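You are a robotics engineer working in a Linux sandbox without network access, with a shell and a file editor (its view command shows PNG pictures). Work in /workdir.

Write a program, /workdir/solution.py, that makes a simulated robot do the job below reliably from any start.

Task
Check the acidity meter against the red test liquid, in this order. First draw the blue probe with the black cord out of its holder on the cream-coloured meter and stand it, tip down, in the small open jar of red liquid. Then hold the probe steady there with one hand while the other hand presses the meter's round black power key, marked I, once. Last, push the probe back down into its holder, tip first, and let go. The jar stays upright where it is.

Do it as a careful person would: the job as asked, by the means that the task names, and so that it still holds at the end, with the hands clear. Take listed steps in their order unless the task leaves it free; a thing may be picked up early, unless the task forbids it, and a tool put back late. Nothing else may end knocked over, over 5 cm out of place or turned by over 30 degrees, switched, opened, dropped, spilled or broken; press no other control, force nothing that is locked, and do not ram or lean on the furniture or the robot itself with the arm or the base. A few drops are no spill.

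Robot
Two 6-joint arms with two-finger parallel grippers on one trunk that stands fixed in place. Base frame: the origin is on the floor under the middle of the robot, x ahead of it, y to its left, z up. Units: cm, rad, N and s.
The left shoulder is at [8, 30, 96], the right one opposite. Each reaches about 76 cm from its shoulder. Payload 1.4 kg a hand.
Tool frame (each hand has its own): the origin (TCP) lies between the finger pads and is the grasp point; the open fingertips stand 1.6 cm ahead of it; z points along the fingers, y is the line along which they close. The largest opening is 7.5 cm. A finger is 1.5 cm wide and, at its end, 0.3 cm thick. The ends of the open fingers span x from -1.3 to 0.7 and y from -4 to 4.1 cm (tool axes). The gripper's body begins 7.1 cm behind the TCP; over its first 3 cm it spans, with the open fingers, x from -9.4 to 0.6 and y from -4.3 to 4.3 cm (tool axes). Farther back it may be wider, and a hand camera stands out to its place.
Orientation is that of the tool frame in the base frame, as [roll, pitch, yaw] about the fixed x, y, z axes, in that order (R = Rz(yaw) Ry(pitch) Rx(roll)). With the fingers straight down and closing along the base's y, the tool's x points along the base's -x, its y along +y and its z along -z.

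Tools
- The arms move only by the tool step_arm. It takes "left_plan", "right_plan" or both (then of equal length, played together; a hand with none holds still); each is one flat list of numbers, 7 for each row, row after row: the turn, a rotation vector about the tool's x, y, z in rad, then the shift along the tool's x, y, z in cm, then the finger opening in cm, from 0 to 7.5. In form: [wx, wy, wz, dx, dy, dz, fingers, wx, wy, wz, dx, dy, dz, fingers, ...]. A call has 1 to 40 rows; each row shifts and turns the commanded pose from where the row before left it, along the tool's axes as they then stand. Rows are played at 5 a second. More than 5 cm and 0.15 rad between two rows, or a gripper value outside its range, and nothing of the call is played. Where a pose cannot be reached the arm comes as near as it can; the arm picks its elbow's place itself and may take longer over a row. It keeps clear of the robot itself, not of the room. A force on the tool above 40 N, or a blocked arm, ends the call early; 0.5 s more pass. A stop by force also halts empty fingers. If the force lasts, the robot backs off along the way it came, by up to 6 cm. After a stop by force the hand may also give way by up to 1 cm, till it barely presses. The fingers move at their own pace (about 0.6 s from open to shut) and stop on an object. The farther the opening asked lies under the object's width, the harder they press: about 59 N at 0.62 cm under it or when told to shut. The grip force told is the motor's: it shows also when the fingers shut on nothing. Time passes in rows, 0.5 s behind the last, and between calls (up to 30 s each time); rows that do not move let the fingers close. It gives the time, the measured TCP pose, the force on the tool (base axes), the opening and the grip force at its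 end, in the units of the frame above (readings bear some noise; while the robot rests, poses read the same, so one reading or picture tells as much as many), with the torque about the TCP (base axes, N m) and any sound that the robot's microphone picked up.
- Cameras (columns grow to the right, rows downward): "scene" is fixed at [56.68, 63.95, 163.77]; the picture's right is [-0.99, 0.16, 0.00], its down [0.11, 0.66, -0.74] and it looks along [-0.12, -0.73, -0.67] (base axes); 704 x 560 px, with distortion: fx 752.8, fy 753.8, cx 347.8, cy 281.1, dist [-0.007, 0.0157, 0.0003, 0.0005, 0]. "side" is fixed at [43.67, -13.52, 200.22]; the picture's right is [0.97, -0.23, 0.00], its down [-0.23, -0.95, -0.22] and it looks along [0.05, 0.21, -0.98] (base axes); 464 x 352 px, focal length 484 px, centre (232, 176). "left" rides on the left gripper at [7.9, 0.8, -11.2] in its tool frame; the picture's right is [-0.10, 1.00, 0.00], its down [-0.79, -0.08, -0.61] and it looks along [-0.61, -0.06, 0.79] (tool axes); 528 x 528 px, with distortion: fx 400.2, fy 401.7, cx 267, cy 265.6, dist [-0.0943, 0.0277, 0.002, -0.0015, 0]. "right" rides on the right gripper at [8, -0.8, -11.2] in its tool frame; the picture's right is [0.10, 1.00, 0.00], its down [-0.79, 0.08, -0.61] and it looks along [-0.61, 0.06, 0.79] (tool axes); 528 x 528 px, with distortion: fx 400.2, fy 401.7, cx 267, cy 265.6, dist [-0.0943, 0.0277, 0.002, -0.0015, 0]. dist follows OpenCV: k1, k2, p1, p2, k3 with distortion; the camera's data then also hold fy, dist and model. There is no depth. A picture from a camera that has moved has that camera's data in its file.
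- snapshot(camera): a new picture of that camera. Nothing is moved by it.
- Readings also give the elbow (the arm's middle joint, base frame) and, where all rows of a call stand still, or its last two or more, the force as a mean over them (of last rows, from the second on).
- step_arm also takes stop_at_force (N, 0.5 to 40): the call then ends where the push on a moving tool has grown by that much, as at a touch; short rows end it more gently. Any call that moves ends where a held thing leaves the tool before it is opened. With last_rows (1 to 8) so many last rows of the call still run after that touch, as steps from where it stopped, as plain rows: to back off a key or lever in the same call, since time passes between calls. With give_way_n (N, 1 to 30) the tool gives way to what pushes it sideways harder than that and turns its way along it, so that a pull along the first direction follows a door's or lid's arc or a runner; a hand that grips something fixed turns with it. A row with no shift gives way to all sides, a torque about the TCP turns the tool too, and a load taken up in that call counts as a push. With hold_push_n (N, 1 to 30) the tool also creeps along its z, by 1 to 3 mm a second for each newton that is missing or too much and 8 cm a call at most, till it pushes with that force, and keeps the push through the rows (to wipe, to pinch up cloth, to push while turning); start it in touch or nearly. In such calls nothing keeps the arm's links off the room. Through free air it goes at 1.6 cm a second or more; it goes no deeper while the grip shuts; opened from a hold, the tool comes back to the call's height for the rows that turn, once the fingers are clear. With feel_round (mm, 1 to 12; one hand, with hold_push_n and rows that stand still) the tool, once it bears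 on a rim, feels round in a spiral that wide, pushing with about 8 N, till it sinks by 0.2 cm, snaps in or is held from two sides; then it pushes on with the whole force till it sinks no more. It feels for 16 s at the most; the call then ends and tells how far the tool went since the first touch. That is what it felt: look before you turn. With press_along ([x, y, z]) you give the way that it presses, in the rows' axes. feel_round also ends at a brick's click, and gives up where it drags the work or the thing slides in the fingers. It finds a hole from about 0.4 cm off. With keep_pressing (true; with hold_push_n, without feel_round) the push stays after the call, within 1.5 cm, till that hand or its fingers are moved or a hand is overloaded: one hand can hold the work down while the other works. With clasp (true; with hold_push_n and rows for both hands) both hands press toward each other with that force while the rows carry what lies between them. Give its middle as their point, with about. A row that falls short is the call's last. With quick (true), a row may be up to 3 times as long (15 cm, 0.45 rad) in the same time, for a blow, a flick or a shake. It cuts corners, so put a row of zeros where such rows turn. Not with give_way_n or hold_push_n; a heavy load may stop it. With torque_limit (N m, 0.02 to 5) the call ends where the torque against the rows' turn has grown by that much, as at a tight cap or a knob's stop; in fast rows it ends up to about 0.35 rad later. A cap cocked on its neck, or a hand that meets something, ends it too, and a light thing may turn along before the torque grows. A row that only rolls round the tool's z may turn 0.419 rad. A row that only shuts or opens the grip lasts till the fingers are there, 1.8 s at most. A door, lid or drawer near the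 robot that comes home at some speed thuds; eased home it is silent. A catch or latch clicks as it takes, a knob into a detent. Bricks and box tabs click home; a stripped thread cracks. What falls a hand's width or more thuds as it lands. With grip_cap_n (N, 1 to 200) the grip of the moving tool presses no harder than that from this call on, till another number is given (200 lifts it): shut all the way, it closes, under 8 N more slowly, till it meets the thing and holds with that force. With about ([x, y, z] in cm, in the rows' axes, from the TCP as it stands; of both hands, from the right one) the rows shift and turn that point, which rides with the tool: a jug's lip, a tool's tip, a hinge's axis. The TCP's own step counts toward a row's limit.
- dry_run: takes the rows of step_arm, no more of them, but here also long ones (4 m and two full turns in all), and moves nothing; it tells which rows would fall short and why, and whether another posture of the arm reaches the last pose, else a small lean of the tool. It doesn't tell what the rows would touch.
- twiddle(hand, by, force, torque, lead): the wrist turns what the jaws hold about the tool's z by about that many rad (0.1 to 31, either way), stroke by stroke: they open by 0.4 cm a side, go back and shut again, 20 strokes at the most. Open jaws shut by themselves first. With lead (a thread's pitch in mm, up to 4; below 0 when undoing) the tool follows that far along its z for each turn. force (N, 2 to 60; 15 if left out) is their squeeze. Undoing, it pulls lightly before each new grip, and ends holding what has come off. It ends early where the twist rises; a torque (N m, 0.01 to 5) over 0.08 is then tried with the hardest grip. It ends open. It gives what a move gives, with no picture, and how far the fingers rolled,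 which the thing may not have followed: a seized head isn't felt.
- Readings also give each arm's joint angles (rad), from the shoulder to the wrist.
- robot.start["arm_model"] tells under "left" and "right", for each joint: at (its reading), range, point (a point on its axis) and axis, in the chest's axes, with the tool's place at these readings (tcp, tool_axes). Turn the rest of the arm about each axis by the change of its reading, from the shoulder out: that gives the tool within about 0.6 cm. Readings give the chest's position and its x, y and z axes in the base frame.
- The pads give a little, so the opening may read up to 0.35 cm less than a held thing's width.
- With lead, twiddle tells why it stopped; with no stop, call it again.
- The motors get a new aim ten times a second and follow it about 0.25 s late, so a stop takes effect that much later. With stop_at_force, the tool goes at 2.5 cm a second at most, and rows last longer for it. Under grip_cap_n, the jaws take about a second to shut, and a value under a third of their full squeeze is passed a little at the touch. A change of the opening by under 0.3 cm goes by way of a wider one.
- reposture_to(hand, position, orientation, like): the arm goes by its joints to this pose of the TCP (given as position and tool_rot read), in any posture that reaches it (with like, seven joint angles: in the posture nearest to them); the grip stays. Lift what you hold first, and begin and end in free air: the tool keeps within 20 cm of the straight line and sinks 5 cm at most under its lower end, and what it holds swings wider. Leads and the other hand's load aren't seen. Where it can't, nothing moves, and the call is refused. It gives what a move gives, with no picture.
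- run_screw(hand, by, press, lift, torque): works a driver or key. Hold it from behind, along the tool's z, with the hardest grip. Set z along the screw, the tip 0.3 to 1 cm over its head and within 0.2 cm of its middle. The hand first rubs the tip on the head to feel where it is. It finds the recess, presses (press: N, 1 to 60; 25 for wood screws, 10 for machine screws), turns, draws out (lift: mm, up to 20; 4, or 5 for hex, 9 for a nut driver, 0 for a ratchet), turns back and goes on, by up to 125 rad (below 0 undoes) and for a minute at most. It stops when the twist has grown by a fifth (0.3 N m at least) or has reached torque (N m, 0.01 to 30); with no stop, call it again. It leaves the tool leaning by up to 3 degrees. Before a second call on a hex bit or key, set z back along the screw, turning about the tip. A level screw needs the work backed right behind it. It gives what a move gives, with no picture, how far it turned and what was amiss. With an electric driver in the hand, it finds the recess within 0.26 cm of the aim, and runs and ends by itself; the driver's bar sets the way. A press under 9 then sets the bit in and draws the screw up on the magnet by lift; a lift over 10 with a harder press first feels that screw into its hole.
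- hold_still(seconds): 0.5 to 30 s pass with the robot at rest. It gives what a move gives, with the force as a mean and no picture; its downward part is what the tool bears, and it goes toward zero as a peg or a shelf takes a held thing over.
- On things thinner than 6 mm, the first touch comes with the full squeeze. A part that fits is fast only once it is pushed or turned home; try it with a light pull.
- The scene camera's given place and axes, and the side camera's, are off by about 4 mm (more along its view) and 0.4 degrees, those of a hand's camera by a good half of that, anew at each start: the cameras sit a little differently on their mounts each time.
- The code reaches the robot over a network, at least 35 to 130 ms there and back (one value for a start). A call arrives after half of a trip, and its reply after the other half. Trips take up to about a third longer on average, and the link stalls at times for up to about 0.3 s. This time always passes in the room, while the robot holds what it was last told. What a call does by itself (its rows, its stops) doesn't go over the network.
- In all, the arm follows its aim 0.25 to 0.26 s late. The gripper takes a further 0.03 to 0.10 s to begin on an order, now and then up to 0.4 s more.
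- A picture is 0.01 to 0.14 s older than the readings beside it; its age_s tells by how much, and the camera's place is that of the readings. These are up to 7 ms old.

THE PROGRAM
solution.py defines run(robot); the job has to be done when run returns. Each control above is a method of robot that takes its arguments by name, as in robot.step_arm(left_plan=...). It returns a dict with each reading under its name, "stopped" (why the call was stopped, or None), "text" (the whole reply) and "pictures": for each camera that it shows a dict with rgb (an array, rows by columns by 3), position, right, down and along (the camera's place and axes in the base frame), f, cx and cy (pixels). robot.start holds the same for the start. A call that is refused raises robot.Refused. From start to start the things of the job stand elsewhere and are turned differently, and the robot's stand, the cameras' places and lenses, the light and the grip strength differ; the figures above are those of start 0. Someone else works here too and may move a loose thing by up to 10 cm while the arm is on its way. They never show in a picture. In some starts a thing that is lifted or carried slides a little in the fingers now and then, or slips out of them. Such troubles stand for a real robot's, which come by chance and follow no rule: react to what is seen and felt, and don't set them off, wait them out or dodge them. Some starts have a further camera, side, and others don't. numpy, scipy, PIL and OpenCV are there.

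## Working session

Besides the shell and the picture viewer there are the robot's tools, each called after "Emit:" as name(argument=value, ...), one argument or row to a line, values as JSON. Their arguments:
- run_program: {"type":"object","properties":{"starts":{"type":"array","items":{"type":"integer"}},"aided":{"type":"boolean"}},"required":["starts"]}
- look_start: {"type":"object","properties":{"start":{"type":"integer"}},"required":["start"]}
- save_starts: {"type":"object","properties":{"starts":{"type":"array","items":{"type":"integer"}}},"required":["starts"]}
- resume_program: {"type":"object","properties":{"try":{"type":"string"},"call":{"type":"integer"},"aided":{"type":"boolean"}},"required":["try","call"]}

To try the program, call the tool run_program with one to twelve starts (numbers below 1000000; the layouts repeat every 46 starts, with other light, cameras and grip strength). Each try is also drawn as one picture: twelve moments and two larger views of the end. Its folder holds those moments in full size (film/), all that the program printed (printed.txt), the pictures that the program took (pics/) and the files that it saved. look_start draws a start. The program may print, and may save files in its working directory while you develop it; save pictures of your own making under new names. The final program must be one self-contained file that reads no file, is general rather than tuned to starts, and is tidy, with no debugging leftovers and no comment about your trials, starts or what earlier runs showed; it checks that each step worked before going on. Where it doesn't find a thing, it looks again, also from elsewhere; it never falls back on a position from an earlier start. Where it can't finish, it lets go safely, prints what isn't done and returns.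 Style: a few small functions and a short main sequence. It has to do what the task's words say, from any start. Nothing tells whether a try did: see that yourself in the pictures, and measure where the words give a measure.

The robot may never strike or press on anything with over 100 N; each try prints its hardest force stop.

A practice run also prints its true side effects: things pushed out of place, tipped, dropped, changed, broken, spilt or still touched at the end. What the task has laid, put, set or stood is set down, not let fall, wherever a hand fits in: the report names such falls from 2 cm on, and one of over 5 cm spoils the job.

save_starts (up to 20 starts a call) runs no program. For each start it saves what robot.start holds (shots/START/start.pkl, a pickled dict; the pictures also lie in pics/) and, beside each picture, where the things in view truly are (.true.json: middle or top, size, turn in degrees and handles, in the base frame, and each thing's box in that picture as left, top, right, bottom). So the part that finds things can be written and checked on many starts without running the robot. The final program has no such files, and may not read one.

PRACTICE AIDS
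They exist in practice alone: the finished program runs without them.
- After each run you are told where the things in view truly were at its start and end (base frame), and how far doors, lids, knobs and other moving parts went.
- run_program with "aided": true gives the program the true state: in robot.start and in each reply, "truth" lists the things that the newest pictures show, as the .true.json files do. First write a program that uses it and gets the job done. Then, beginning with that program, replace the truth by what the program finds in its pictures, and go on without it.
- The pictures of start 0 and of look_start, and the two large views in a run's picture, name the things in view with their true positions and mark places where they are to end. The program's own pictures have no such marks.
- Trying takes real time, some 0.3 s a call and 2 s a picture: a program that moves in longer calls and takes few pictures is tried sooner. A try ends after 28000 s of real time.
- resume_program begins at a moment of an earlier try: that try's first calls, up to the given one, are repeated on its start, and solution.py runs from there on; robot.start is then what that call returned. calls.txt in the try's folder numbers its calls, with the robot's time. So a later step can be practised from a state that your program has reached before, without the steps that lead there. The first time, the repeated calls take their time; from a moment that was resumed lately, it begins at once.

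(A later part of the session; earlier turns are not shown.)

```bash
cd /workdir && wc -l src/* && cat src/a_head.py src/b_vision.py
```

```text
   82 src/a_head.py
  209 src/b_vision.py
  183 src/c_arm.py
  201 src/d_cell.py
  440 src/e_job.py
   92 src/z_debug.py
 1207 total
"""Check the acidity meter: probe into the red liquid, power key, probe back into its holder.

Lengths are in cm and poses are 4x4 matrices in the base frame. The meter's frame has its origin
on the bench under the holder, x towards the meter's back and z up. The probe's frame has its
origin at the tip and z towards the cord.
"""
import re
from collections import namedtuple
from contextlib import suppress
from itertools import product

import cv2
import numpy as np
from scipy.optimize import least_squares
from scipy.spatial.distance import cdist
from scipy.spatial.transform import Rotation

X, Y, Z = np.eye(3)
BENCH = 90.0
RANDOM = np.random.default_rng(0)


class Trouble(Exception):
    """A step did not work."""


# ---------------------------------------------------------------- geometry

def unit(v):
    return v / np.maximum(np.linalg.norm(v, axis=-1, keepdims=True), 1e-9)


def frame(place=(0, 0, 0), axes=np.eye(3)):
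    place = np.asarray(place, float)
    pose = np.zeros(np.broadcast_shapes(place.shape[:-1], axes.shape[:-2]) + (4, 4))
    pose[..., :3, :3], pose[..., :3, 3], pose[..., 3, 3] = axes, place, 1
    return pose


def turn(vector):
    return frame(axes=Rotation.from_rotvec(vector).as_matrix())


def about(axis, angle):
    """Rotation about a coordinate axis, for any array of angles."""
    k, angle = np.cross(np.eye(3), axis), np.asarray(angle)[..., None, None]
    return frame(axes=np.eye(3) + np.sin(angle) * k + (1 - np.cos(angle)) * (k @ k))


def nudge(x, pivot=(0, 0, 0)):
    """Shift x[:3] and rotation vector x[3:6] about a pivot."""
    return frame(x[..., :3] + pivot) @ turn(x[..., 3:6]) @ frame(np.negative(pivot))


def offset(pose, goal):
    """The nudge that takes a pose to a goal."""
    step = np.linalg.inv(pose) @ goal
    return np.r_[step[:3, 3], Rotation.from_matrix(step[:3, :3]).as_rotvec()]


def apply(pose, points):
    points = np.asarray(points, float)
    moved = points @ np.swapaxes(pose[..., :3, :3], -1, -2)
    return moved + (pose[..., :3, 3] if points.ndim == 1 else pose[..., None, :3, 3])


def ring(radius, count=24):
    angle = np.arange(count) * 2 * np.pi / count
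    return radius * (np.outer(np.cos(angle), X) + np.outer(np.sin(angle), Y))


def search(cost, spread, count, rounds):
    """The offset within +-spread of least cost, found by sampling ever closer to the best ones."""
    tries = RANDOM.uniform(-1, 1, (count, len(spread)))
    tries[0] = 0
    for k in range(rounds):
        costs = np.concatenate([cost(part * spread) for part in np.array_split(tries, len(tries) // 500 + 1)])
        best = tries[np.argsort(costs)[:15]]
        size = np.where(RANDOM.random((300, len(spread))) < 0.15, 0.5, 0.25 * 0.6 ** k)  # a few leap far
        tries = np.vstack([best, np.clip(np.repeat(best, 20, axis=0) + RANDOM.normal(0, size), -1, 1)])
    return best[0] * spread


# ---------------------------------------------------------------- shapes of the things

FACE = frame((-4.03, -5.1, 3.45)) @ about(Y, -0.376)  # on the power key, z out of the sloped face
CASE = np.array([(x, y, z) for y in (-2.14, -13.09)
                 for x, z in ((-6.91, 0.7), (-6.91, 2.15), (4.96, 6.84), (6.79, 6.84), (6.79, 0.7))])
DISPLAY = apply(FACE, [(x, y, 0.03) for x in (2.96, 6.53) for y in (1.48, -6.48)])
KEYS = [apply(FACE, ring(0.8, 14) + y * Y) for y in (0, -5)]
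LIQUID = np.vstack([ring(1.9) + z * Z for z in (0.3, 3.8)])
DISC = np.vstack([ring(2.6) + z * Z for z in (0.0, 1.4)])
FINGER = np.array([[(-3.2, 3.82, -1.7), (-1.25, 3.71, 0.6), (-0.2, 3.79, 1.7)],
                   [(0.75, 3.88, 1.7), (0.75, 4.31, -0.9), (0.75, 4.64, -2.0)]])  # edges of an open finger
SHAFT, COLLAR, GRIP = 0.565, 11.0, 12.6  # radius, and heights of the black cap's edge and of the grip on it
HOLDER_FLOOR, HOLDER_RIM, JAR_FLOOR, JAR_RIM = 0.95, 8.1, 0.4, 7.5


def border(line, eye, inside, sign=1):
    """Points along a line of a body's silhouette, with outward normals (inward if sign is -1)."""
    edges = []
    for a, b in zip(line, line[1:]):
        normal, count = unit(np.cross(b - a, a - eye)), int(np.linalg.norm(b - a) / 0.7) + 1
        normal *= sign * np.sign(normal @ (a - inside))
        edges += [(a + (b - a) * (k + 0.5) / count, normal) for k in range(count)]
    return edges


def outline(corners, eye, sign=1):
    middle = corners.mean(0)
    along = unit(middle - eye)
    across = unit(np.cross(Z, along))
    flat = (corners - eye) @ np.c_[across, np.cross(along, across)] / ((corners - eye) @ along)[:, None]
    hull = cv2.convexHull(flat.astype('f4') * 1000, returnPoints=False).ravel()
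    return border(corners[np.r_[hull, hull[0]]], eye, middle, sign)


def finger_edges(eye):
    return sum((border(line, eye, finger.mean((0, 1)), -1)
                for finger in (FINGER, FINGER * (1, -1, 1)) for line in finger), [])


def meter_edges(eye):
    return outline(CASE, eye) + sum((outline(part, eye, -1) for part in [DISPLAY] + KEYS), [])


def probe_edges(eye):
    """The shaft's sides, the cap's lower edge and, last, the round tip."""
    side, angles = unit(np.cross(Z, eye)), np.linspace(-0.7, 0.7, 4)
    front, down = np.cross(side, Z), unit(np.cross(side, eye - SHAFT * Z))
    edges = [(h * Z + s * SHAFT * side, s * unit(np.cross(Z, eye - s * SHAFT * side)))
             for h in np.linspace(0.9, 10.6, 20) for s in (-1, 1)]
    edges += [(COLLAR * Z + 0.65 * (np.cos(a) * front + 0.6 * np.sin(a) * side), Z) for a in angles]
    return edges + [(SHAFT * (Z + normal), normal) for normal in (np.cos(a) * down + np.sin(a) * side for a in angles)]


# A shape is first sought by the contrast in a tone across a breadth, at its edges up to the `last` one (the probe's
# tip turns red when wet). It is then fitted to steps of at least a given size in a fine tone.
Shape = namedtuple('Shape', 'edges tone breadth last fine_tone least')
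METER = Shape(meter_edges, 'light', 0.35, None, 'light', 4)
PROBE = Shape(probe_edges, 'blue', 0.4, -4, 'tint', 8)
FINGERS = Shape(finger_edges, 'light', 0.15, None, 'light', 4)
JAR = Shape(lambda eye: outline(LIQUID, eye), 'red', 0.55, None, 'red', 4)
LID = Shape(lambda eye: outline(DISC, eye), 'red', 0.55, None, 'red', 4)
SURE = 0.62  # share of the meter's edges that must agree
DOUBT, TWITCHES = np.array([1.4, 1.4, 1.4, 0.05, 0.05, 0.05]), 1e-3 * np.eye(7, 6, -1)


# ---------------------------------------------------------------- seeing

class View:
    """A picture and its camera, whose pose may misplace things by about `doubt` cm."""

    def __init__(self, picture, doubt):
        r, g, b = cv2.split(cv2.GaussianBlur(picture['rgb'].astype('f4'), (0, 0), 0.7))
        self.tones = dict(light=(r + g + b) / 3, blue=np.minimum(2 * b - 2.5 * r, 4.6 * r - 2 * b).clip(0),
                          tint=np.maximum(b - r + 25, r - g - 10),
                          red=150 * np.log((r + 25) * (np.minimum(b, g) + 25) / (g + 25) ** 2).clip(0, None))
        axes = np.column_stack([picture[k] for k in ('right', 'down', 'along')])
        self.pose = frame(picture['position'], Rotation.from_matrix(axes).as_matrix())
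        self.focal = np.array([picture['f'], picture.get('fy', picture['f'])], 'f4')
        self.centre = np.array([picture['cx'], picture['cy']], 'f4')
        self.dist = [float(k) for k in picture.get('dist', [0] * 5)[:4]]
        self.doubt = doubt

    def project(self, pose, points):
        x, y, z = np.moveaxis(apply(np.linalg.inv(self.pose) @ pose, points), -1, 0)
        x, y = (np.clip(v / np.maximum(z, 0.01), -1.5, 1.5) for v in (x, y))
        k1, k2, p1, p2 = self.dist
        r = x * x + y * y
        gain = 1 + r * (k1 + k2 * r) + 2 * (p1 * y + p2 * x)
        return self.centre + self.focal * np.stack([x * gain + p2 * r, y * gain + p1 * r], -1)

    def step(self, tone, inner, outer):
        """How much the tone falls from the inner to the outer pixels; zero outside the picture."""
        a, b = (cv2.remap(self.tones[tone], pixels.astype('f4'), None, cv2.INTER_LINEAR, borderValue=np.nan)
                for pixels in (inner, outer))
        return np.nan_to_num(a - b)

    def edges(self, shape, pose, last=None):
        eye = apply(np.linalg.inv(pose), self.pose[:3, 3])
        points, normals = map(np.array, zip(*shape.edges(eye)[:last]))
        return points, normals, points - eye

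    def misses(self, shape, poses, reach):
        """For the edge points that show within `reach` cm of the first pose: by how many pixels (coarser ones
        from close by) each pose misses them. Also how many points were sought."""
        points, normals, rays = self.edges(shape, poses[0])
        pixels, scale = self.project(poses, points), self.focal[0] / np.linalg.norm(rays, axis=1).mean()
        along = unit(self.project(poses[0], points + 0.1 * unit(np.cross(normals, rays))) - pixels[0])
        across = along[:, None, ::-1] * (-1, 1)
        width = max(2.5, reach * scale)
        offsets = np.arange(-width, width + 0.1, 0.25)
        line = pixels[0, :, None] + offsets[:, None] * across
        fall = self.step(shape.fine_tone, line - 0.7 * across, line + 0.7 * across)
        best = (fall * np.exp(-(offsets / width / 2) ** 2)).argmax(1)
        peak = fall[np.arange(len(best)), best]
        weight = np.maximum(fall - 0.6 * peak[:, None], 0) * (abs(offsets - offsets[best, None]) < 1.6)
        misses = ((pixels - pixels[0]) * across[:, 0]).sum(-1) - weight @ offsets / (weight.sum(1) + 1e-9)
        found = (peak > shape.least) & (abs(offsets[best]) < width - 0.3)
        return misses[:, found] / max(1, 0.07 * scale), len(points)


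def contrast(views, shape, pose, pivot=(0, 0, 0)):
    """Scores offsets from a pose by how well the shape's edges part the tones in each of the pictures."""
    models = [view.edges(shape, pose, shape.last)[:2] for view in views]

    def score(x):
        poses = pose @ nudge(x, pivot)
        steps = [view.step(shape.tone, *(view.project(poses, p + side * shape.breadth * n) for side in (-1, 1)))
                 for view, (p, n) in zip(views, models)]
        shares = np.array([np.tanh(step / 15).mean(1) for step in steps])
        return (np.tanh(2.5 * shares) / 1.5 if len(views) > 1 else shares).mean(0)
    return score


def sketch(views, shape, pose, spread, pivot, count):
    """The offset within +-spread from a pose at which a shape stands out best."""
    spread, score = np.add(spread, 1e-6), contrast(views, shape, pose, pivot)
    return search(lambda x: 0.02 * ((x / spread) ** 2).sum(1) - score(x), spread, count, 9)


def refine(views, shape, pose, spread, pivot, rough):
    """Fit a shape from a rough offset on; gives its pose and each view's share of agreeing edges."""
    # The unknowns are the shape's offset and each view's own error, all in units of their spreads.
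    scales = np.concatenate([np.add(spread, 1e-6)] + [view.doubt * DOUBT * (len(views) > 1) for view in views])
    x = np.r_[rough / scales[:6], np.zeros(6 * len(views))]
    picks = [np.kron(np.r_[1, own], np.eye(6)) * scales for own in np.eye(len(views))]
    for reach in (0.6, 0.4, 0.3, 0.3):
        found = [view.misses(shape, pose @ nudge(pick @ x + TWITCHES, pivot), reach)
                 for view, pick in zip(views, picks)]
        slopes = np.vstack([(m[1:] - m[0]).T / TWITCHES.max() @ pick for (m, _), pick in zip(found, picks)])
        level = np.concatenate([m[0] for m, _ in found]) - slopes @ x
        for _ in range(3):
            weighted = slopes.T / (1 + ((level + slopes @ x) / 0.8) ** 2)
            x = np.linalg.solve(weighted @ slopes + 2 * np.eye(len(x)), -weighted @ level)
    return pose @ nudge((x * scales)[:6], pivot), np.array([(abs(m[0]) < 1.2).sum() / total for m, total in found])


def locate(views, shape, pose, spread, pivot=(0, 0, 0), count=3000):
    return refine(views, shape, pose, spread, pivot, sketch(views, shape, pose, spread, pivot, count))


def register(view, meter, shift, angle):
    """Correct a view's camera pose so that it shows the meter where it is; gives the share of agreeing edges."""
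    eye = apply(np.linalg.inv(meter), view.pose[:3, 3])
    seen, (share,) = locate([view], METER, meter, [shift] * 3 + [angle] * 3, eye, int(6000 * shift))
    if share > SURE:
        view.pose, view.doubt = meter @ np.linalg.inv(seen) @ view.pose, 0.05
    return share


def find_jar(views, near, reach):
    """The jar of red liquid within reach of a place, as locate gives it. Other red things are blotted out in turn."""
    for _ in range(3):
        jar, shares = locate(views, JAR, near, [reach, reach, 0, 0, 0, 0], count=int(12 * reach ** 2))
        lid, as_lid = locate(views, LID, jar, [3, 3, 0, 0, 0, 0], count=300)
        if shares.max() > 0.4 and shares.sum() > max(0.6, as_lid.sum()):
            return jar, shares
        for view in views:
            cv2.fillConvexPoly(view.tones['red'], cv2.convexHull(view.project(lid, 1.2 * DISC).astype('i4')), 0)
    raise Trouble('the jar is not to be seen')


def find_meter(views):
    """The meter's pose. It is sought by its own shape and by the blue probe in its holder."""
    fits = []
    for view in views:
        rough = locate([view], PROBE, frame((70, 0, BENCH + HOLDER_FLOOR)), [20, 35, 0, 0, 0, 0], count=20000)[0]
        fits.append(locate([view], METER, rough @ frame(-HOLDER_FLOOR * Z), [2, 2, 0, 0, 0, 1.0]))
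        fits.append(locate([view], METER, frame((70, 0, BENCH)), [20, 35, 0, 0, 0, 0.8], -7 * Y, 40000))
    meter, (share,) = max(fits, key=lambda fit: fit[1][0])
    if share < 0.5:
        raise Trouble('the meter is not to be seen')
    return meter


def see_probe(views, guess, spread, pivot):
    """The probe's pose near a guess, and how well it shows. Few edges tell its place along its own axis,
    so that stays near the sketch."""
    rough = sketch(views, PROBE, guess, spread, pivot * Z, 6000)
    pose, shares = refine(views, PROBE, guess @ frame(rough[2] * Z), [*spread[:2], 0.3, *spread[3:]], pivot * Z,
                          rough * (1, 1, 0, 1, 1, 1))
    return pose, shares.sum() * (shares.max() > 0.25)


def is_on(view, meter):
    """Whether the display shows writing. A line across that meets five dark strokes; a cord or a finger is one."""
    grid = np.stack(np.meshgrid(np.linspace(3.9, 5.6, 16), np.linspace(-6.1, 1.1, 110), 0), -1)[:, :, 0]
    light = cv2.remap(view.tones['light'], view.project(meter @ FACE, grid).astype('f4'), None, cv2.INTER_LINEAR)
    return np.diff(light < 0.7 * np.percentile(light, 75), axis=0).sum(0).mean() / 2 > 3
```

```bash
cd /workdir && cat src/c_arm.py src/d_cell.py
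```

```text
# ---------------------------------------------------------------- one arm

LOWEST = np.array([-2.5, -1.53, 0.44, -1.53, -1.53, -2.05])  # the elbow stays bent, lest it snap through
HIGHEST = np.array([2.5, 2.05, 3.05, 1.53, 1.53, 2.05])
FRICTION = np.radians([0.15, 0.55, 0.45, 0.4, 0.22, 0.15])  # by this the joints trail their command
UPPER, FORE, CRANK = 26.4, np.hypot(6, 24.5), np.arctan2(6, 24.5)
WIDE, AJAR = 7.5, 4.5

# Balls (x, y, z, radius) that stand for a finger, the hand's body and the forearm.
FINGER_BALLS = np.array([(0.2, 0.2, 1, 0.8), (-0.7, 0.3, -0.7, 1.5), (-1.6, 0.5, -3, 2.3),
                         (-1.8, 0.3, -5.8, 2.6), (-6.5, 0.3, -5.8, 2.9)])
HAND_BALLS = np.array([(x, y, -7.5, 2.8) for x in (-2, -7) for y in (-2, 2)]
                      + [(-4.4, 0, z, 3.4) for z in (-11.5, -15, -18)] + [(-10.5, 0, -16.6, 4)]
                      + [(x, 0, -11.8, 1.3) for x in (1, 3.2, 5.3)])
FOREARM_BALLS = np.array([(0, 0, 0, 5), (-6, 0, 6, 4), (-6, 0, 12, 3.5), (-6, 0, 18, 3.5), (-6, 0, 24.5, 4.5)])
PROBE_BALLS = np.array([(0, 0, z, 0.6) for z in (0.6, 3, 6, 9)] + [(0, 0, z, 1.3) for z in (11.5, 14, 17)])


def pitched(pitch):
    """A hand that points along x and down by pitch, its camera below it."""
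    return about(Y, np.pi / 2 + pitch)


def place_balls(pose, balls):
    centres = apply(pose, balls[:, :3])
    return np.concatenate([centres, np.broadcast_to(balls[:, 3:], centres.shape[:-1] + (1,))], -1)


class Arm:
    """Kinematics, calibration and motion of one arm. Joint angles are as the motors read them."""

    def __init__(self, robot, name, side):
        self.robot, self.name, self.side = robot, name, side
        self.base = np.array([6, 30 * side, 96.0])
        self.bias, self.sightings = np.zeros(9), []  # errors of the six joints and of the base
        self.mount_share = 0.6  # of the fingers' edges, in the picture that the camera's mount was fitted by
        self.opening, self.held = WIDE, None  # held: the probe's pose in the tool frame
        self.read(robot.start)
        self.sent, self.aim = self.reading, self.q
        self.mount = self.given_mount = np.linalg.inv(self.reading) @ View(robot.start['pictures'][name], 0).pose
        self.home = self.joints(frame((24, 40 * side, 115)) @ about(Z, 0.3 * side) @ pitched(1.0))[0]

    def read(self, reply):
        axes = Rotation.from_euler('xyz', reply[self.name + '_tool_rot']).as_matrix()
        self.gap = reply[self.name + '_opening']
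        self.note(frame(reply[self.name + '_position'], axes))

    def note(self, reading):
        self.reading = reading
        self.q, self.exact = (self.joints(reading, np.zeros(9), elbow)[0] for elbow in (LOWEST[2], 0))

    def links(self, q=None, bias=None):
        """Poses of the forearm and the tool."""
        bias = self.bias if bias is None else bias
        a = np.moveaxis((self.exact if q is None else q) + bias[:6], -1, 0)
        forearm = (frame(self.base + bias[6:]) @ about(Z, a[0]) @ frame(2 * X) @ about(Y, a[1])
                   @ frame(UPPER * Z) @ about(Y, a[2]))
        return forearm, (forearm @ frame((-6, 0, 24.5)) @ about(Y, a[3]) @ frame(7.4 * Z)
                         @ about(X, a[4]) @ about(Z, a[5]) @ frame((4.4, 0, 16.63)))

    def tool(self, q=None, bias=None):
        return self.links(q, bias)[1]

    def joints(self, tool, bias=None, elbow=LOWEST[2]):
        """Joint angles for tool poses, and the reach to spare in cm (negative where out of reach)."""
        bias = self.bias if bias is None else bias
        x, y, z = np.moveaxis(apply(tool, (-4.4, 0, -16.63)) - self.base - bias[6:], -1, 0)
        swing = np.arctan2(y, x)
        m = about(Z, -swing) @ tool
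        slope = (np.arctan2(m[..., 0, 2], m[..., 2, 2]) + 1.5) % (2 * np.pi) - 1.5
        r, z = np.hypot(x, y) - 2 - 7.4 * np.sin(slope), z - 7.4 * np.cos(slope)
        bend = np.arccos(np.clip((r * r + z * z - UPPER ** 2 - FORE ** 2) / (2 * UPPER * FORE), -1, 1))
        bend = np.maximum(bend, elbow + bias[2] - CRANK)
        lift = np.arctan2(r, z) - np.arctan2(FORE * np.sin(bend), UPPER + FORE * np.cos(bend))
        q = np.stack([swing, lift, bend + CRANK, slope - lift - bend - CRANK, -np.arcsin(m[..., 1, 2].clip(-1, 1)),
                      np.arctan2(m[..., 1, 0], m[..., 1, 1])], -1) - bias[:6]
        free = np.minimum(np.delete(q - LOWEST, 2, -1).min(-1), (HIGHEST - q).min(-1))
        return q, np.minimum(UPPER + FORE - 0.1 - np.hypot(r, z), 15 * free)

    def heading(self, place):
        return np.arctan2(*(place - self.base)[1::-1])

    def above(self, tool, by):
        """Joint angles for a tool pose that is raised by the shoulder alone, which needs no further reach."""
        return self.joints(tool)[0] - np.eye(6)[1] * by / np.linalg.norm(tool[:3, 3] - self.base)

    def probe(self):
        return self.tool() @ self.held

    def balls(self, q=None, laden=False):
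        forearm, tool = self.links(q)
        finger = FINGER_BALLS + (0, self.opening / 2 if self.held is None else 0.75, 0, 0)
        hand = [finger, finger * (1, -1, 1, 1), HAND_BALLS]
        if laden and self.held is not None:
            hand.append(place_balls(self.held, PROBE_BALLS[:4]))
        hand.append([(8.75, 0.8 * self.side, -12.25, 1.55)])  # the camera
        return np.concatenate([place_balls(forearm, FOREARM_BALLS), place_balls(tool, np.vstack(hand))], -2)

    def calibrate(self, camera, marks):
        """Refit the arm's errors, given where its camera truly is now, as judged by these marks."""
        self.sightings.append((self.exact, apply(np.linalg.inv(camera), marks), marks))
        q, seen, marks = map(np.array, zip(*self.sightings))
        weights = np.r_[np.full(len(q) - 1, 1.5), 5.0][:, None, None]

        def misses(bias):
            errors = weights * (apply(self.tool(q, bias) @ self.mount, seen) - marks)
            return np.r_[errors.ravel(), bias[:6] / 0.04, bias[6:] / (0.8, 0.8, 0.4)]
        self.bias = least_squares(misses, self.bias).x

    def send(self, aims, rest=2, **options):
        """Command joint angles row by row; gives the reply's text."""
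        rows = []
        for aim in np.clip(np.reshape(aims, (-1, 6)), LOWEST - 0.02, HIGHEST):
            whole = offset(self.sent, self.tool(aim, np.zeros(9)))
            parts = int(max(np.linalg.norm(whole[:3]) / 4.8, np.linalg.norm(whole[3:]) / 0.14)) + 1
            for pose in self.tool(np.linspace(self.aim, aim, parts + 1)[1:], np.zeros(9)):
                step, self.sent = offset(self.sent, pose), pose
                rows.append(np.r_[step[3:], step[:3], self.opening])
            self.aim = aim
        rows += [np.r_[np.zeros(6), self.opening]] * rest
        patience = 6  # a row that falls short ends its call, and the others are sent again
        while rows:
            reply = self.robot.step_arm(**{self.name + '_plan': np.ravel(rows[:40]).tolist()}, **options)
            self.read(reply)
            short = re.search(r'out of reach.*?row (\d+)', reply['text'])
            rows, patience = rows[int(short[1]) if short else 40:], patience - bool(short)
            if reply['stopped'] or patience < 0:
                self.sent, self.aim = self.reading, self.q
                raise Trouble(f"the {self.name} arm was stopped: {reply['stopped'] or 'out of reach'}")
        return reply['text']

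    def follow(self, path, pace):
        """Go smoothly through joint angles at about pace cm a row, commanding ahead by the friction."""
        path = np.vstack([self.q, path])
        moved = np.linalg.norm(np.diff(self.tool(path)[:, :3, 3], axis=0), axis=1)
        way = np.r_[0, np.cumsum(np.maximum(moved, 35 * np.linalg.norm(np.diff(path, axis=0), axis=1)) + 1e-6)]
        times = (1 - np.cos(np.linspace(0, np.pi, int(1.6 * way[-1] / pace) + 3))) / 2 * way[-1]
        path = np.column_stack([np.interp(times, way, joint) for joint in path.T])
        lag, aims = np.clip(self.aim - self.q, -FRICTION, FRICTION), []
        for q, step in zip(path[1:], np.diff(path, axis=0)):
            lag = lag + (np.sign(step) * FRICTION - lag) * np.minimum(1, 2 * abs(step) / FRICTION)
            aims.append(q + lag)
        self.send(aims)

    def glide(self, goal, pace=1.2):
        """Go straight to a tool pose."""
        here = self.tool()
        self.follow(self.joints(here @ nudge(np.outer(np.linspace(0, 1, 9)[1:], offset(here, goal))))[0], pace)

    def steer(self, joints, measure, change, rows=1):
        """Shift the command of some joints, so that a measure of the tool's pose changes by so much."""
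        values, step = measure(self.tool(self.q + TWITCHES)), np.zeros(6)
        step[joints] = np.linalg.solve((values[1:] - values[0])[joints].T / TWITCHES.max(), change)
        return self.send(self.aim + np.outer(np.arange(1, rows + 1) / rows, step))

    def centre(self, point, goal, within=0.1):
        """Bring a point that hangs below the wrist over a goal. The wrist does it, as it sticks least."""
        for _ in range(10):
            miss = (goal - apply(self.tool(), point))[:2]
            if np.hypot(*miss) > within:
                self.steer([3, 4], lambda tool: apply(tool, point)[:, :2], 0.7 * miss, int(np.hypot(*miss) / 0.5) + 2)

    def lower(self, by):
        """Command the tool down by the shoulder alone: near the bench that leaves its place as it is."""
        self.steer([1], lambda tool: tool[:, 2:3, 3], [-by], int(abs(by) / 0.4) + 2)

    def level(self, point, height, within=0.35, falling=False):
        """Bring a point of the tool to a height, or as far down as it will go. A command goes unanswered
        while friction takes it up, unless the tool was falling already; beyond that the tool is borne."""
        miss, unanswered, still = apply(self.tool(), point)[2] - height, 1.6 * falling, not falling
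        for _ in range(16):
            if abs(miss) < within or unanswered > 2.9:
                return
            step = np.sign(miss) * max(abs(np.clip(0.7 * miss, -3, 0.7)), 0.5 if still else 0.2)
            self.lower(step)
            fell = miss + height - apply(self.tool(), point)[2]
            unanswered = 0 if step < 0 else 1.6 if fell > 0.6 * step else unanswered + step - fell
            miss, still = miss - fell, abs(fell) < 0.1

    def fingers(self, opening):
        self.opening = opening
        self.send([], rest=6, grip_cap_n=35)

# ---------------------------------------------------------------- the work cell

# Boxes (least and greatest corner, in the meter's frame) that the arms keep out of: the meter up to its sloped
# face, the bench, the holder, and room for what stands to the right, to the left and behind.
KEEP_OUT = np.array([[(-7, -13, 0), (7, -2, 7)], [(-41, -150, -50), (90, 150, 0)], [(-1, -1, 0), (1, 1, HOLDER_RIM)],
                     [(-11, -90, 0), (90, -18.5, 11)], [(-10, -90, 0), (90, -25, 20)],
                     [(-22, -90, 0), (90, -38, 30)], [(-35, -90, 0), (90, -50, 36)],
                     [(-11, 9, 0), (90, 90, 6)], [(-27, 38, 0), (90, 90, 10)], [(9, -90, 0), (90, 90, 25)]])


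class Cell:
    """What is known of the bench, and moves of the arms that keep clear of it."""

    def __init__(self, robot):
        self.robot, self.left, self.right = robot, Arm(robot, 'left', 1), Arm(robot, 'right', -1)
        self.meter = self.jar = self.probe = None  # probe: its pose while no hand holds it
        self.carrier = self.style = None  # the hand that reaches the holder, and its grip on the probe
        self.meter_seen = self.jar_seen = False  # in the latest pictures
        self.was_on = None
        self.fixed = {name: None for name in ('scene', 'side') if name in robot.start['pictures']}

    def other(self, arm):
        return self.right if arm is self.left else self.left

    def clearance(self, arm, q, travelling):
        """The gap round each ball of an arm. The probe counts only while the arm travels."""
        balls, near = arm.balls(q, travelling), [self.other(arm).balls(laden=True) + (0, 0, 0, 0.7)]
        if travelling and self.probe is not None:
            near.append(place_balls(self.probe, PROBE_BALLS))
        near, centres = np.vstack(near), balls[..., :3].reshape(-1, 3)
        local = apply(np.linalg.inv(self.meter), centres)
        boxes = [np.linalg.norm(local - local.clip(low, high), axis=1) for low, high in KEEP_OUT]
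        boxes[0] = np.maximum(boxes[0], apply(np.linalg.inv(FACE), local)[:, 2])
        gaps = np.minimum(np.min(boxes, 0), (cdist(centres, near[:, :3]) - near[:, 3]).min(1))
        if self.jar is not None:  # the jar tips easily and is given 1 cm more
            x, y, z = (centres - self.jar[:3, 3]).T
            gaps = np.minimum(gaps, np.hypot((np.hypot(x, y) - 2.3).clip(0), (z - JAR_RIM).clip(0)) - 1)
        return gaps.reshape(balls.shape[:-1]) - balls[..., 3]

    def choose(self, arm, poses, spread, wish=lambda x: 0, travelling=False, anyway=False):
        """The offsets x within +-spread whose tool poses(x) are best reached and clear, and their cost.
        Unless the arm has to move anyway, too little room is a trouble."""
        def rate(x):
            q, spare = arm.joints(poses(x))
            gaps = self.clearance(arm, q, travelling)
            tight = (np.maximum(0, 3.5 + 1.5 * travelling - gaps) ** 2).sum(-1) + 8 * np.maximum(0, 1.5 - spare) ** 2
            barred = np.maximum(0, np.maximum(0.4 - gaps.min(-1), -0.2 * spare)).max(-1)
            return tight.max(-1) + 300 * barred + 2 * ((x / spread) ** 2).sum(-1) + wish(x), barred
        spread = np.array(spread) + 1e-6
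        x = search(lambda x: rate(x)[0], spread, 400, 5)
        cost, barred = rate(x[None])
        if barred[0] > 0.2 and not anyway:
            raise Trouble(f'the {arm.name} arm has no room there')
        return poses(x[None])[0], x, cost[0]

    def travel(self, arm, goal):
        """Go to joint angles by a curve that keeps clear of everything."""
        t = np.linspace(0, 1, 21)[1:, None]
        bulges = np.hstack([t * (1 - t) ** 2, t ** 2 * (1 - t)]) * 6.75
        lowest = np.r_[LOWEST[:2], min(0.7, arm.q[2], goal[2]), LOWEST[3:]]

        def path(x):
            return np.clip(arm.q + t * (goal - arm.q) + bulges @ x.reshape(-1, 2, 6), lowest, HIGHEST)

        def cost(x):
            gaps = self.clearance(arm, path(x), True)
            return (np.maximum(0, 4 - gaps) ** 3).sum((1, 2)) + 60 * (x ** 2).sum(1)
        x = np.zeros((1, 12))
        if cost(x)[0] > 5:
            x = search(cost, np.array([0.3, 0.5, 0.5, 0.5, 0.3, 0.2] * 2), 200, 5)[None]
        gaps = self.clearance(arm, np.vstack([arm.q, path(x)[0]]), True).min(-1)
        if gaps.min() < min(0.3, gaps[0] - 0.2, gaps[-1] - 0.2):
            raise Trouble(f'the {arm.name} arm finds no free way')
        arm.follow(path(x)[0], 4 if arm.held is None else 2.5)

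    def go(self, arm, tool):
        self.travel(arm, arm.joints(tool)[0])

    def rest(self, arm):
        if abs(arm.q - arm.home).max() > 0.1:
            self.travel(arm, arm.home)
            if abs(arm.q - arm.home).max() > 0.025:  # after a stop, the record of the command may be wrong
                arm.aim = arm.aim + arm.q - arm.home
                arm.sent = arm.tool(arm.aim, np.zeros(9))

    def withdraw(self):
        """Take both hands from wherever they began to their places of rest."""
        for arm in (self.left, self.right):
            if abs(arm.q - arm.home).max() > 0.1:
                rise = max(0, BENCH + 12 - arm.reading[2, 3])
                arm.follow([arm.joints(frame((-0.3 * rise, 0, rise)) @ arm.reading)[0], arm.home], 4)

    def watch(self, arm, points, aside=0.0):
        """Bring a hand's camera to where it sees the points; `aside` asks for another direction."""
        if arm.opening != WIDE:
            arm.fingers(WIDE)
        middle, far = points.mean(0), self.other(arm).balls()

        def poses(x):
            eye = (frame(middle) @ about(Z, arm.heading(middle) + x[:, 0]) @ about(Y, 0.45 + x[:, 1])
                   @ frame(np.outer(-28 - x[:, 2], X)))
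            return (eye @ about(Z, x[:, 3]) @ pitched(0.35 + x[:, 4]) @ frame(-arm.mount[:3, 3]))[:, None]

        def unseen(x):
            tool = poses(x)[:, 0]
            into = np.linalg.inv(tool @ arm.mount)
            rays, own = apply(into, points), arm.balls(arm.joints(tool)[0])[:, :-4]
            balls = np.concatenate([own, np.broadcast_to(far, (len(x),) + far.shape)], 1)
            centres = apply(into, balls[..., :3])
            along = np.einsum('npi,nbi->npb', unit(rays), centres).clip(0, np.linalg.norm(rays, axis=2)[..., None])
            miss = np.linalg.norm(along[..., None] * unit(rays)[:, :, None] - centres[:, None], axis=3)
            hidden = (balls[:, None, :, 3] + 0.3 - miss).max(2).clip(0, 1)
            outside = ((abs(rays[..., :2]).max(2) / rays[..., 2].clip(1) - 0.56) * 8).clip(0, 3)
            return 40 * (hidden + outside).mean(1) + 15 * (x[:, 0] - aside) ** 2 * bool(aside)
        self.go(arm, self.choose(arm, poses, [1.0, 0.4, 12, 0.4, 0.3], unseen, travelling=True)[0][0])

    def glance(self, arm):
        """A picture from a hand."""
        view = View(self.robot.snapshot(camera=arm.name)['pictures'][arm.name], 0.2)
        arm.note(view.pose @ np.linalg.inv(arm.given_mount))
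        view.pose = arm.tool() @ arm.mount
        return view

    def correct(self, arm, view):
        """Calibrate an arm by its picture of the meter; tells whether that shows the meter."""
        if arm.opening == WIDE and arm.mount_share < 0.95:
            tool, (share,) = locate([view], FINGERS, arm.tool(), [0.8, 0.8, 0.8, 0, 0, 0])
            if share > arm.mount_share:
                arm.mount, arm.mount_share = np.linalg.inv(tool) @ view.pose, share
        share = register(view, self.meter, *((0.6, 0.025) if arm.sightings else (2.5, 0.11)))
        if share > SURE:
            arm.calibrate(view.pose, apply(self.meter, CASE))
        return share > 0.45

    def fixed_views(self):
        views = []
        for name, known in self.fixed.items():
            view = View(self.robot.snapshot(camera=name)['pictures'][name], 0.7)
            if known is not None:
                view.pose, view.doubt = known, 0.07
            views.append(view)
        return views

    def follow_meter(self, views, reach):
        """Keep the meter's place up to date; tells whether it is seen within reach of the last one."""
        if not views:
            return False
        meter, shares = locate(views, METER, self.meter, [reach, reach, 0, 0, 0, reach / 20], -7 * Y, int(1500 * reach))
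        if shares.max() > SURE:
            if self.probe is not None and np.hypot(*(self.probe - self.meter)[:2, 3]) < 1:
                self.probe = meter @ np.linalg.inv(self.meter) @ self.probe
            self.meter = meter
        return shares.max() > SURE

    def follow_jar(self, views):
        """Keep the jar's place up to date; tells whether it is seen. Only a clearly better fit counts as a move."""
        jar, shares = refine(views, JAR, self.jar, [0.2, 0.2, 0, 0, 0, 0], 0 * Z, np.zeros(6))
        if shares.max() < 0.6:
            with suppress(Trouble):
                moved, better = find_jar(views, self.jar, 12)
                if better.max() > 0.45 and better.sum() > shares.sum() + 0.3:
                    jar, shares = moved, better
        if shares.max() > 0.3:
            self.jar = jar
        return shares.max() > 0.4

    def look(self, *arms):
        """New pictures from these hands and the fixed cameras. They keep the places of meter and jar up to date,
        and the meter serves to correct the cameras."""
        hands, fixed = [self.glance(arm) for arm in arms], self.fixed_views()
        sure = [view for view in fixed if view.doubt < 0.1]
        if self.meter is not None:
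            for views, reach in ((sure, 0.5), (sure, 12), (hands, 12)):
                self.meter_seen = any([self.follow_meter(views, reach), *map(self.correct, arms, hands)])
                if self.meter_seen:
                    break
            for name, view in zip(self.fixed, fixed):
                if self.fixed[name] is None and register(view, self.meter, 1.2, 0.016) > SURE:
                    self.fixed[name] = view.pose
        if self.jar is not None:
            self.jar_seen = self.follow_jar(hands + fixed)
        return hands + fixed

    def seek(self, find):
        """Find a thing with the fixed cameras or, failing that, with the hands' cameras from several places."""
        with suppress(Trouble):
            return find(self.look())
        self.withdraw()
        views = self.look()
        for swing, arm in product((0.8, 1.2), (self.right, self.left)):
            with suppress(Trouble):
                return find(views)
            known = arm.bias, arm.sightings[:]
            arm.follow([arm.home - np.eye(6)[0] * swing * arm.side], 4)
            views = self.look(arm)
            arm.bias, arm.sightings = known  # from so far off, a sighting holds for that place alone
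            arm.follow([arm.home], 4)
        return find(views)
```

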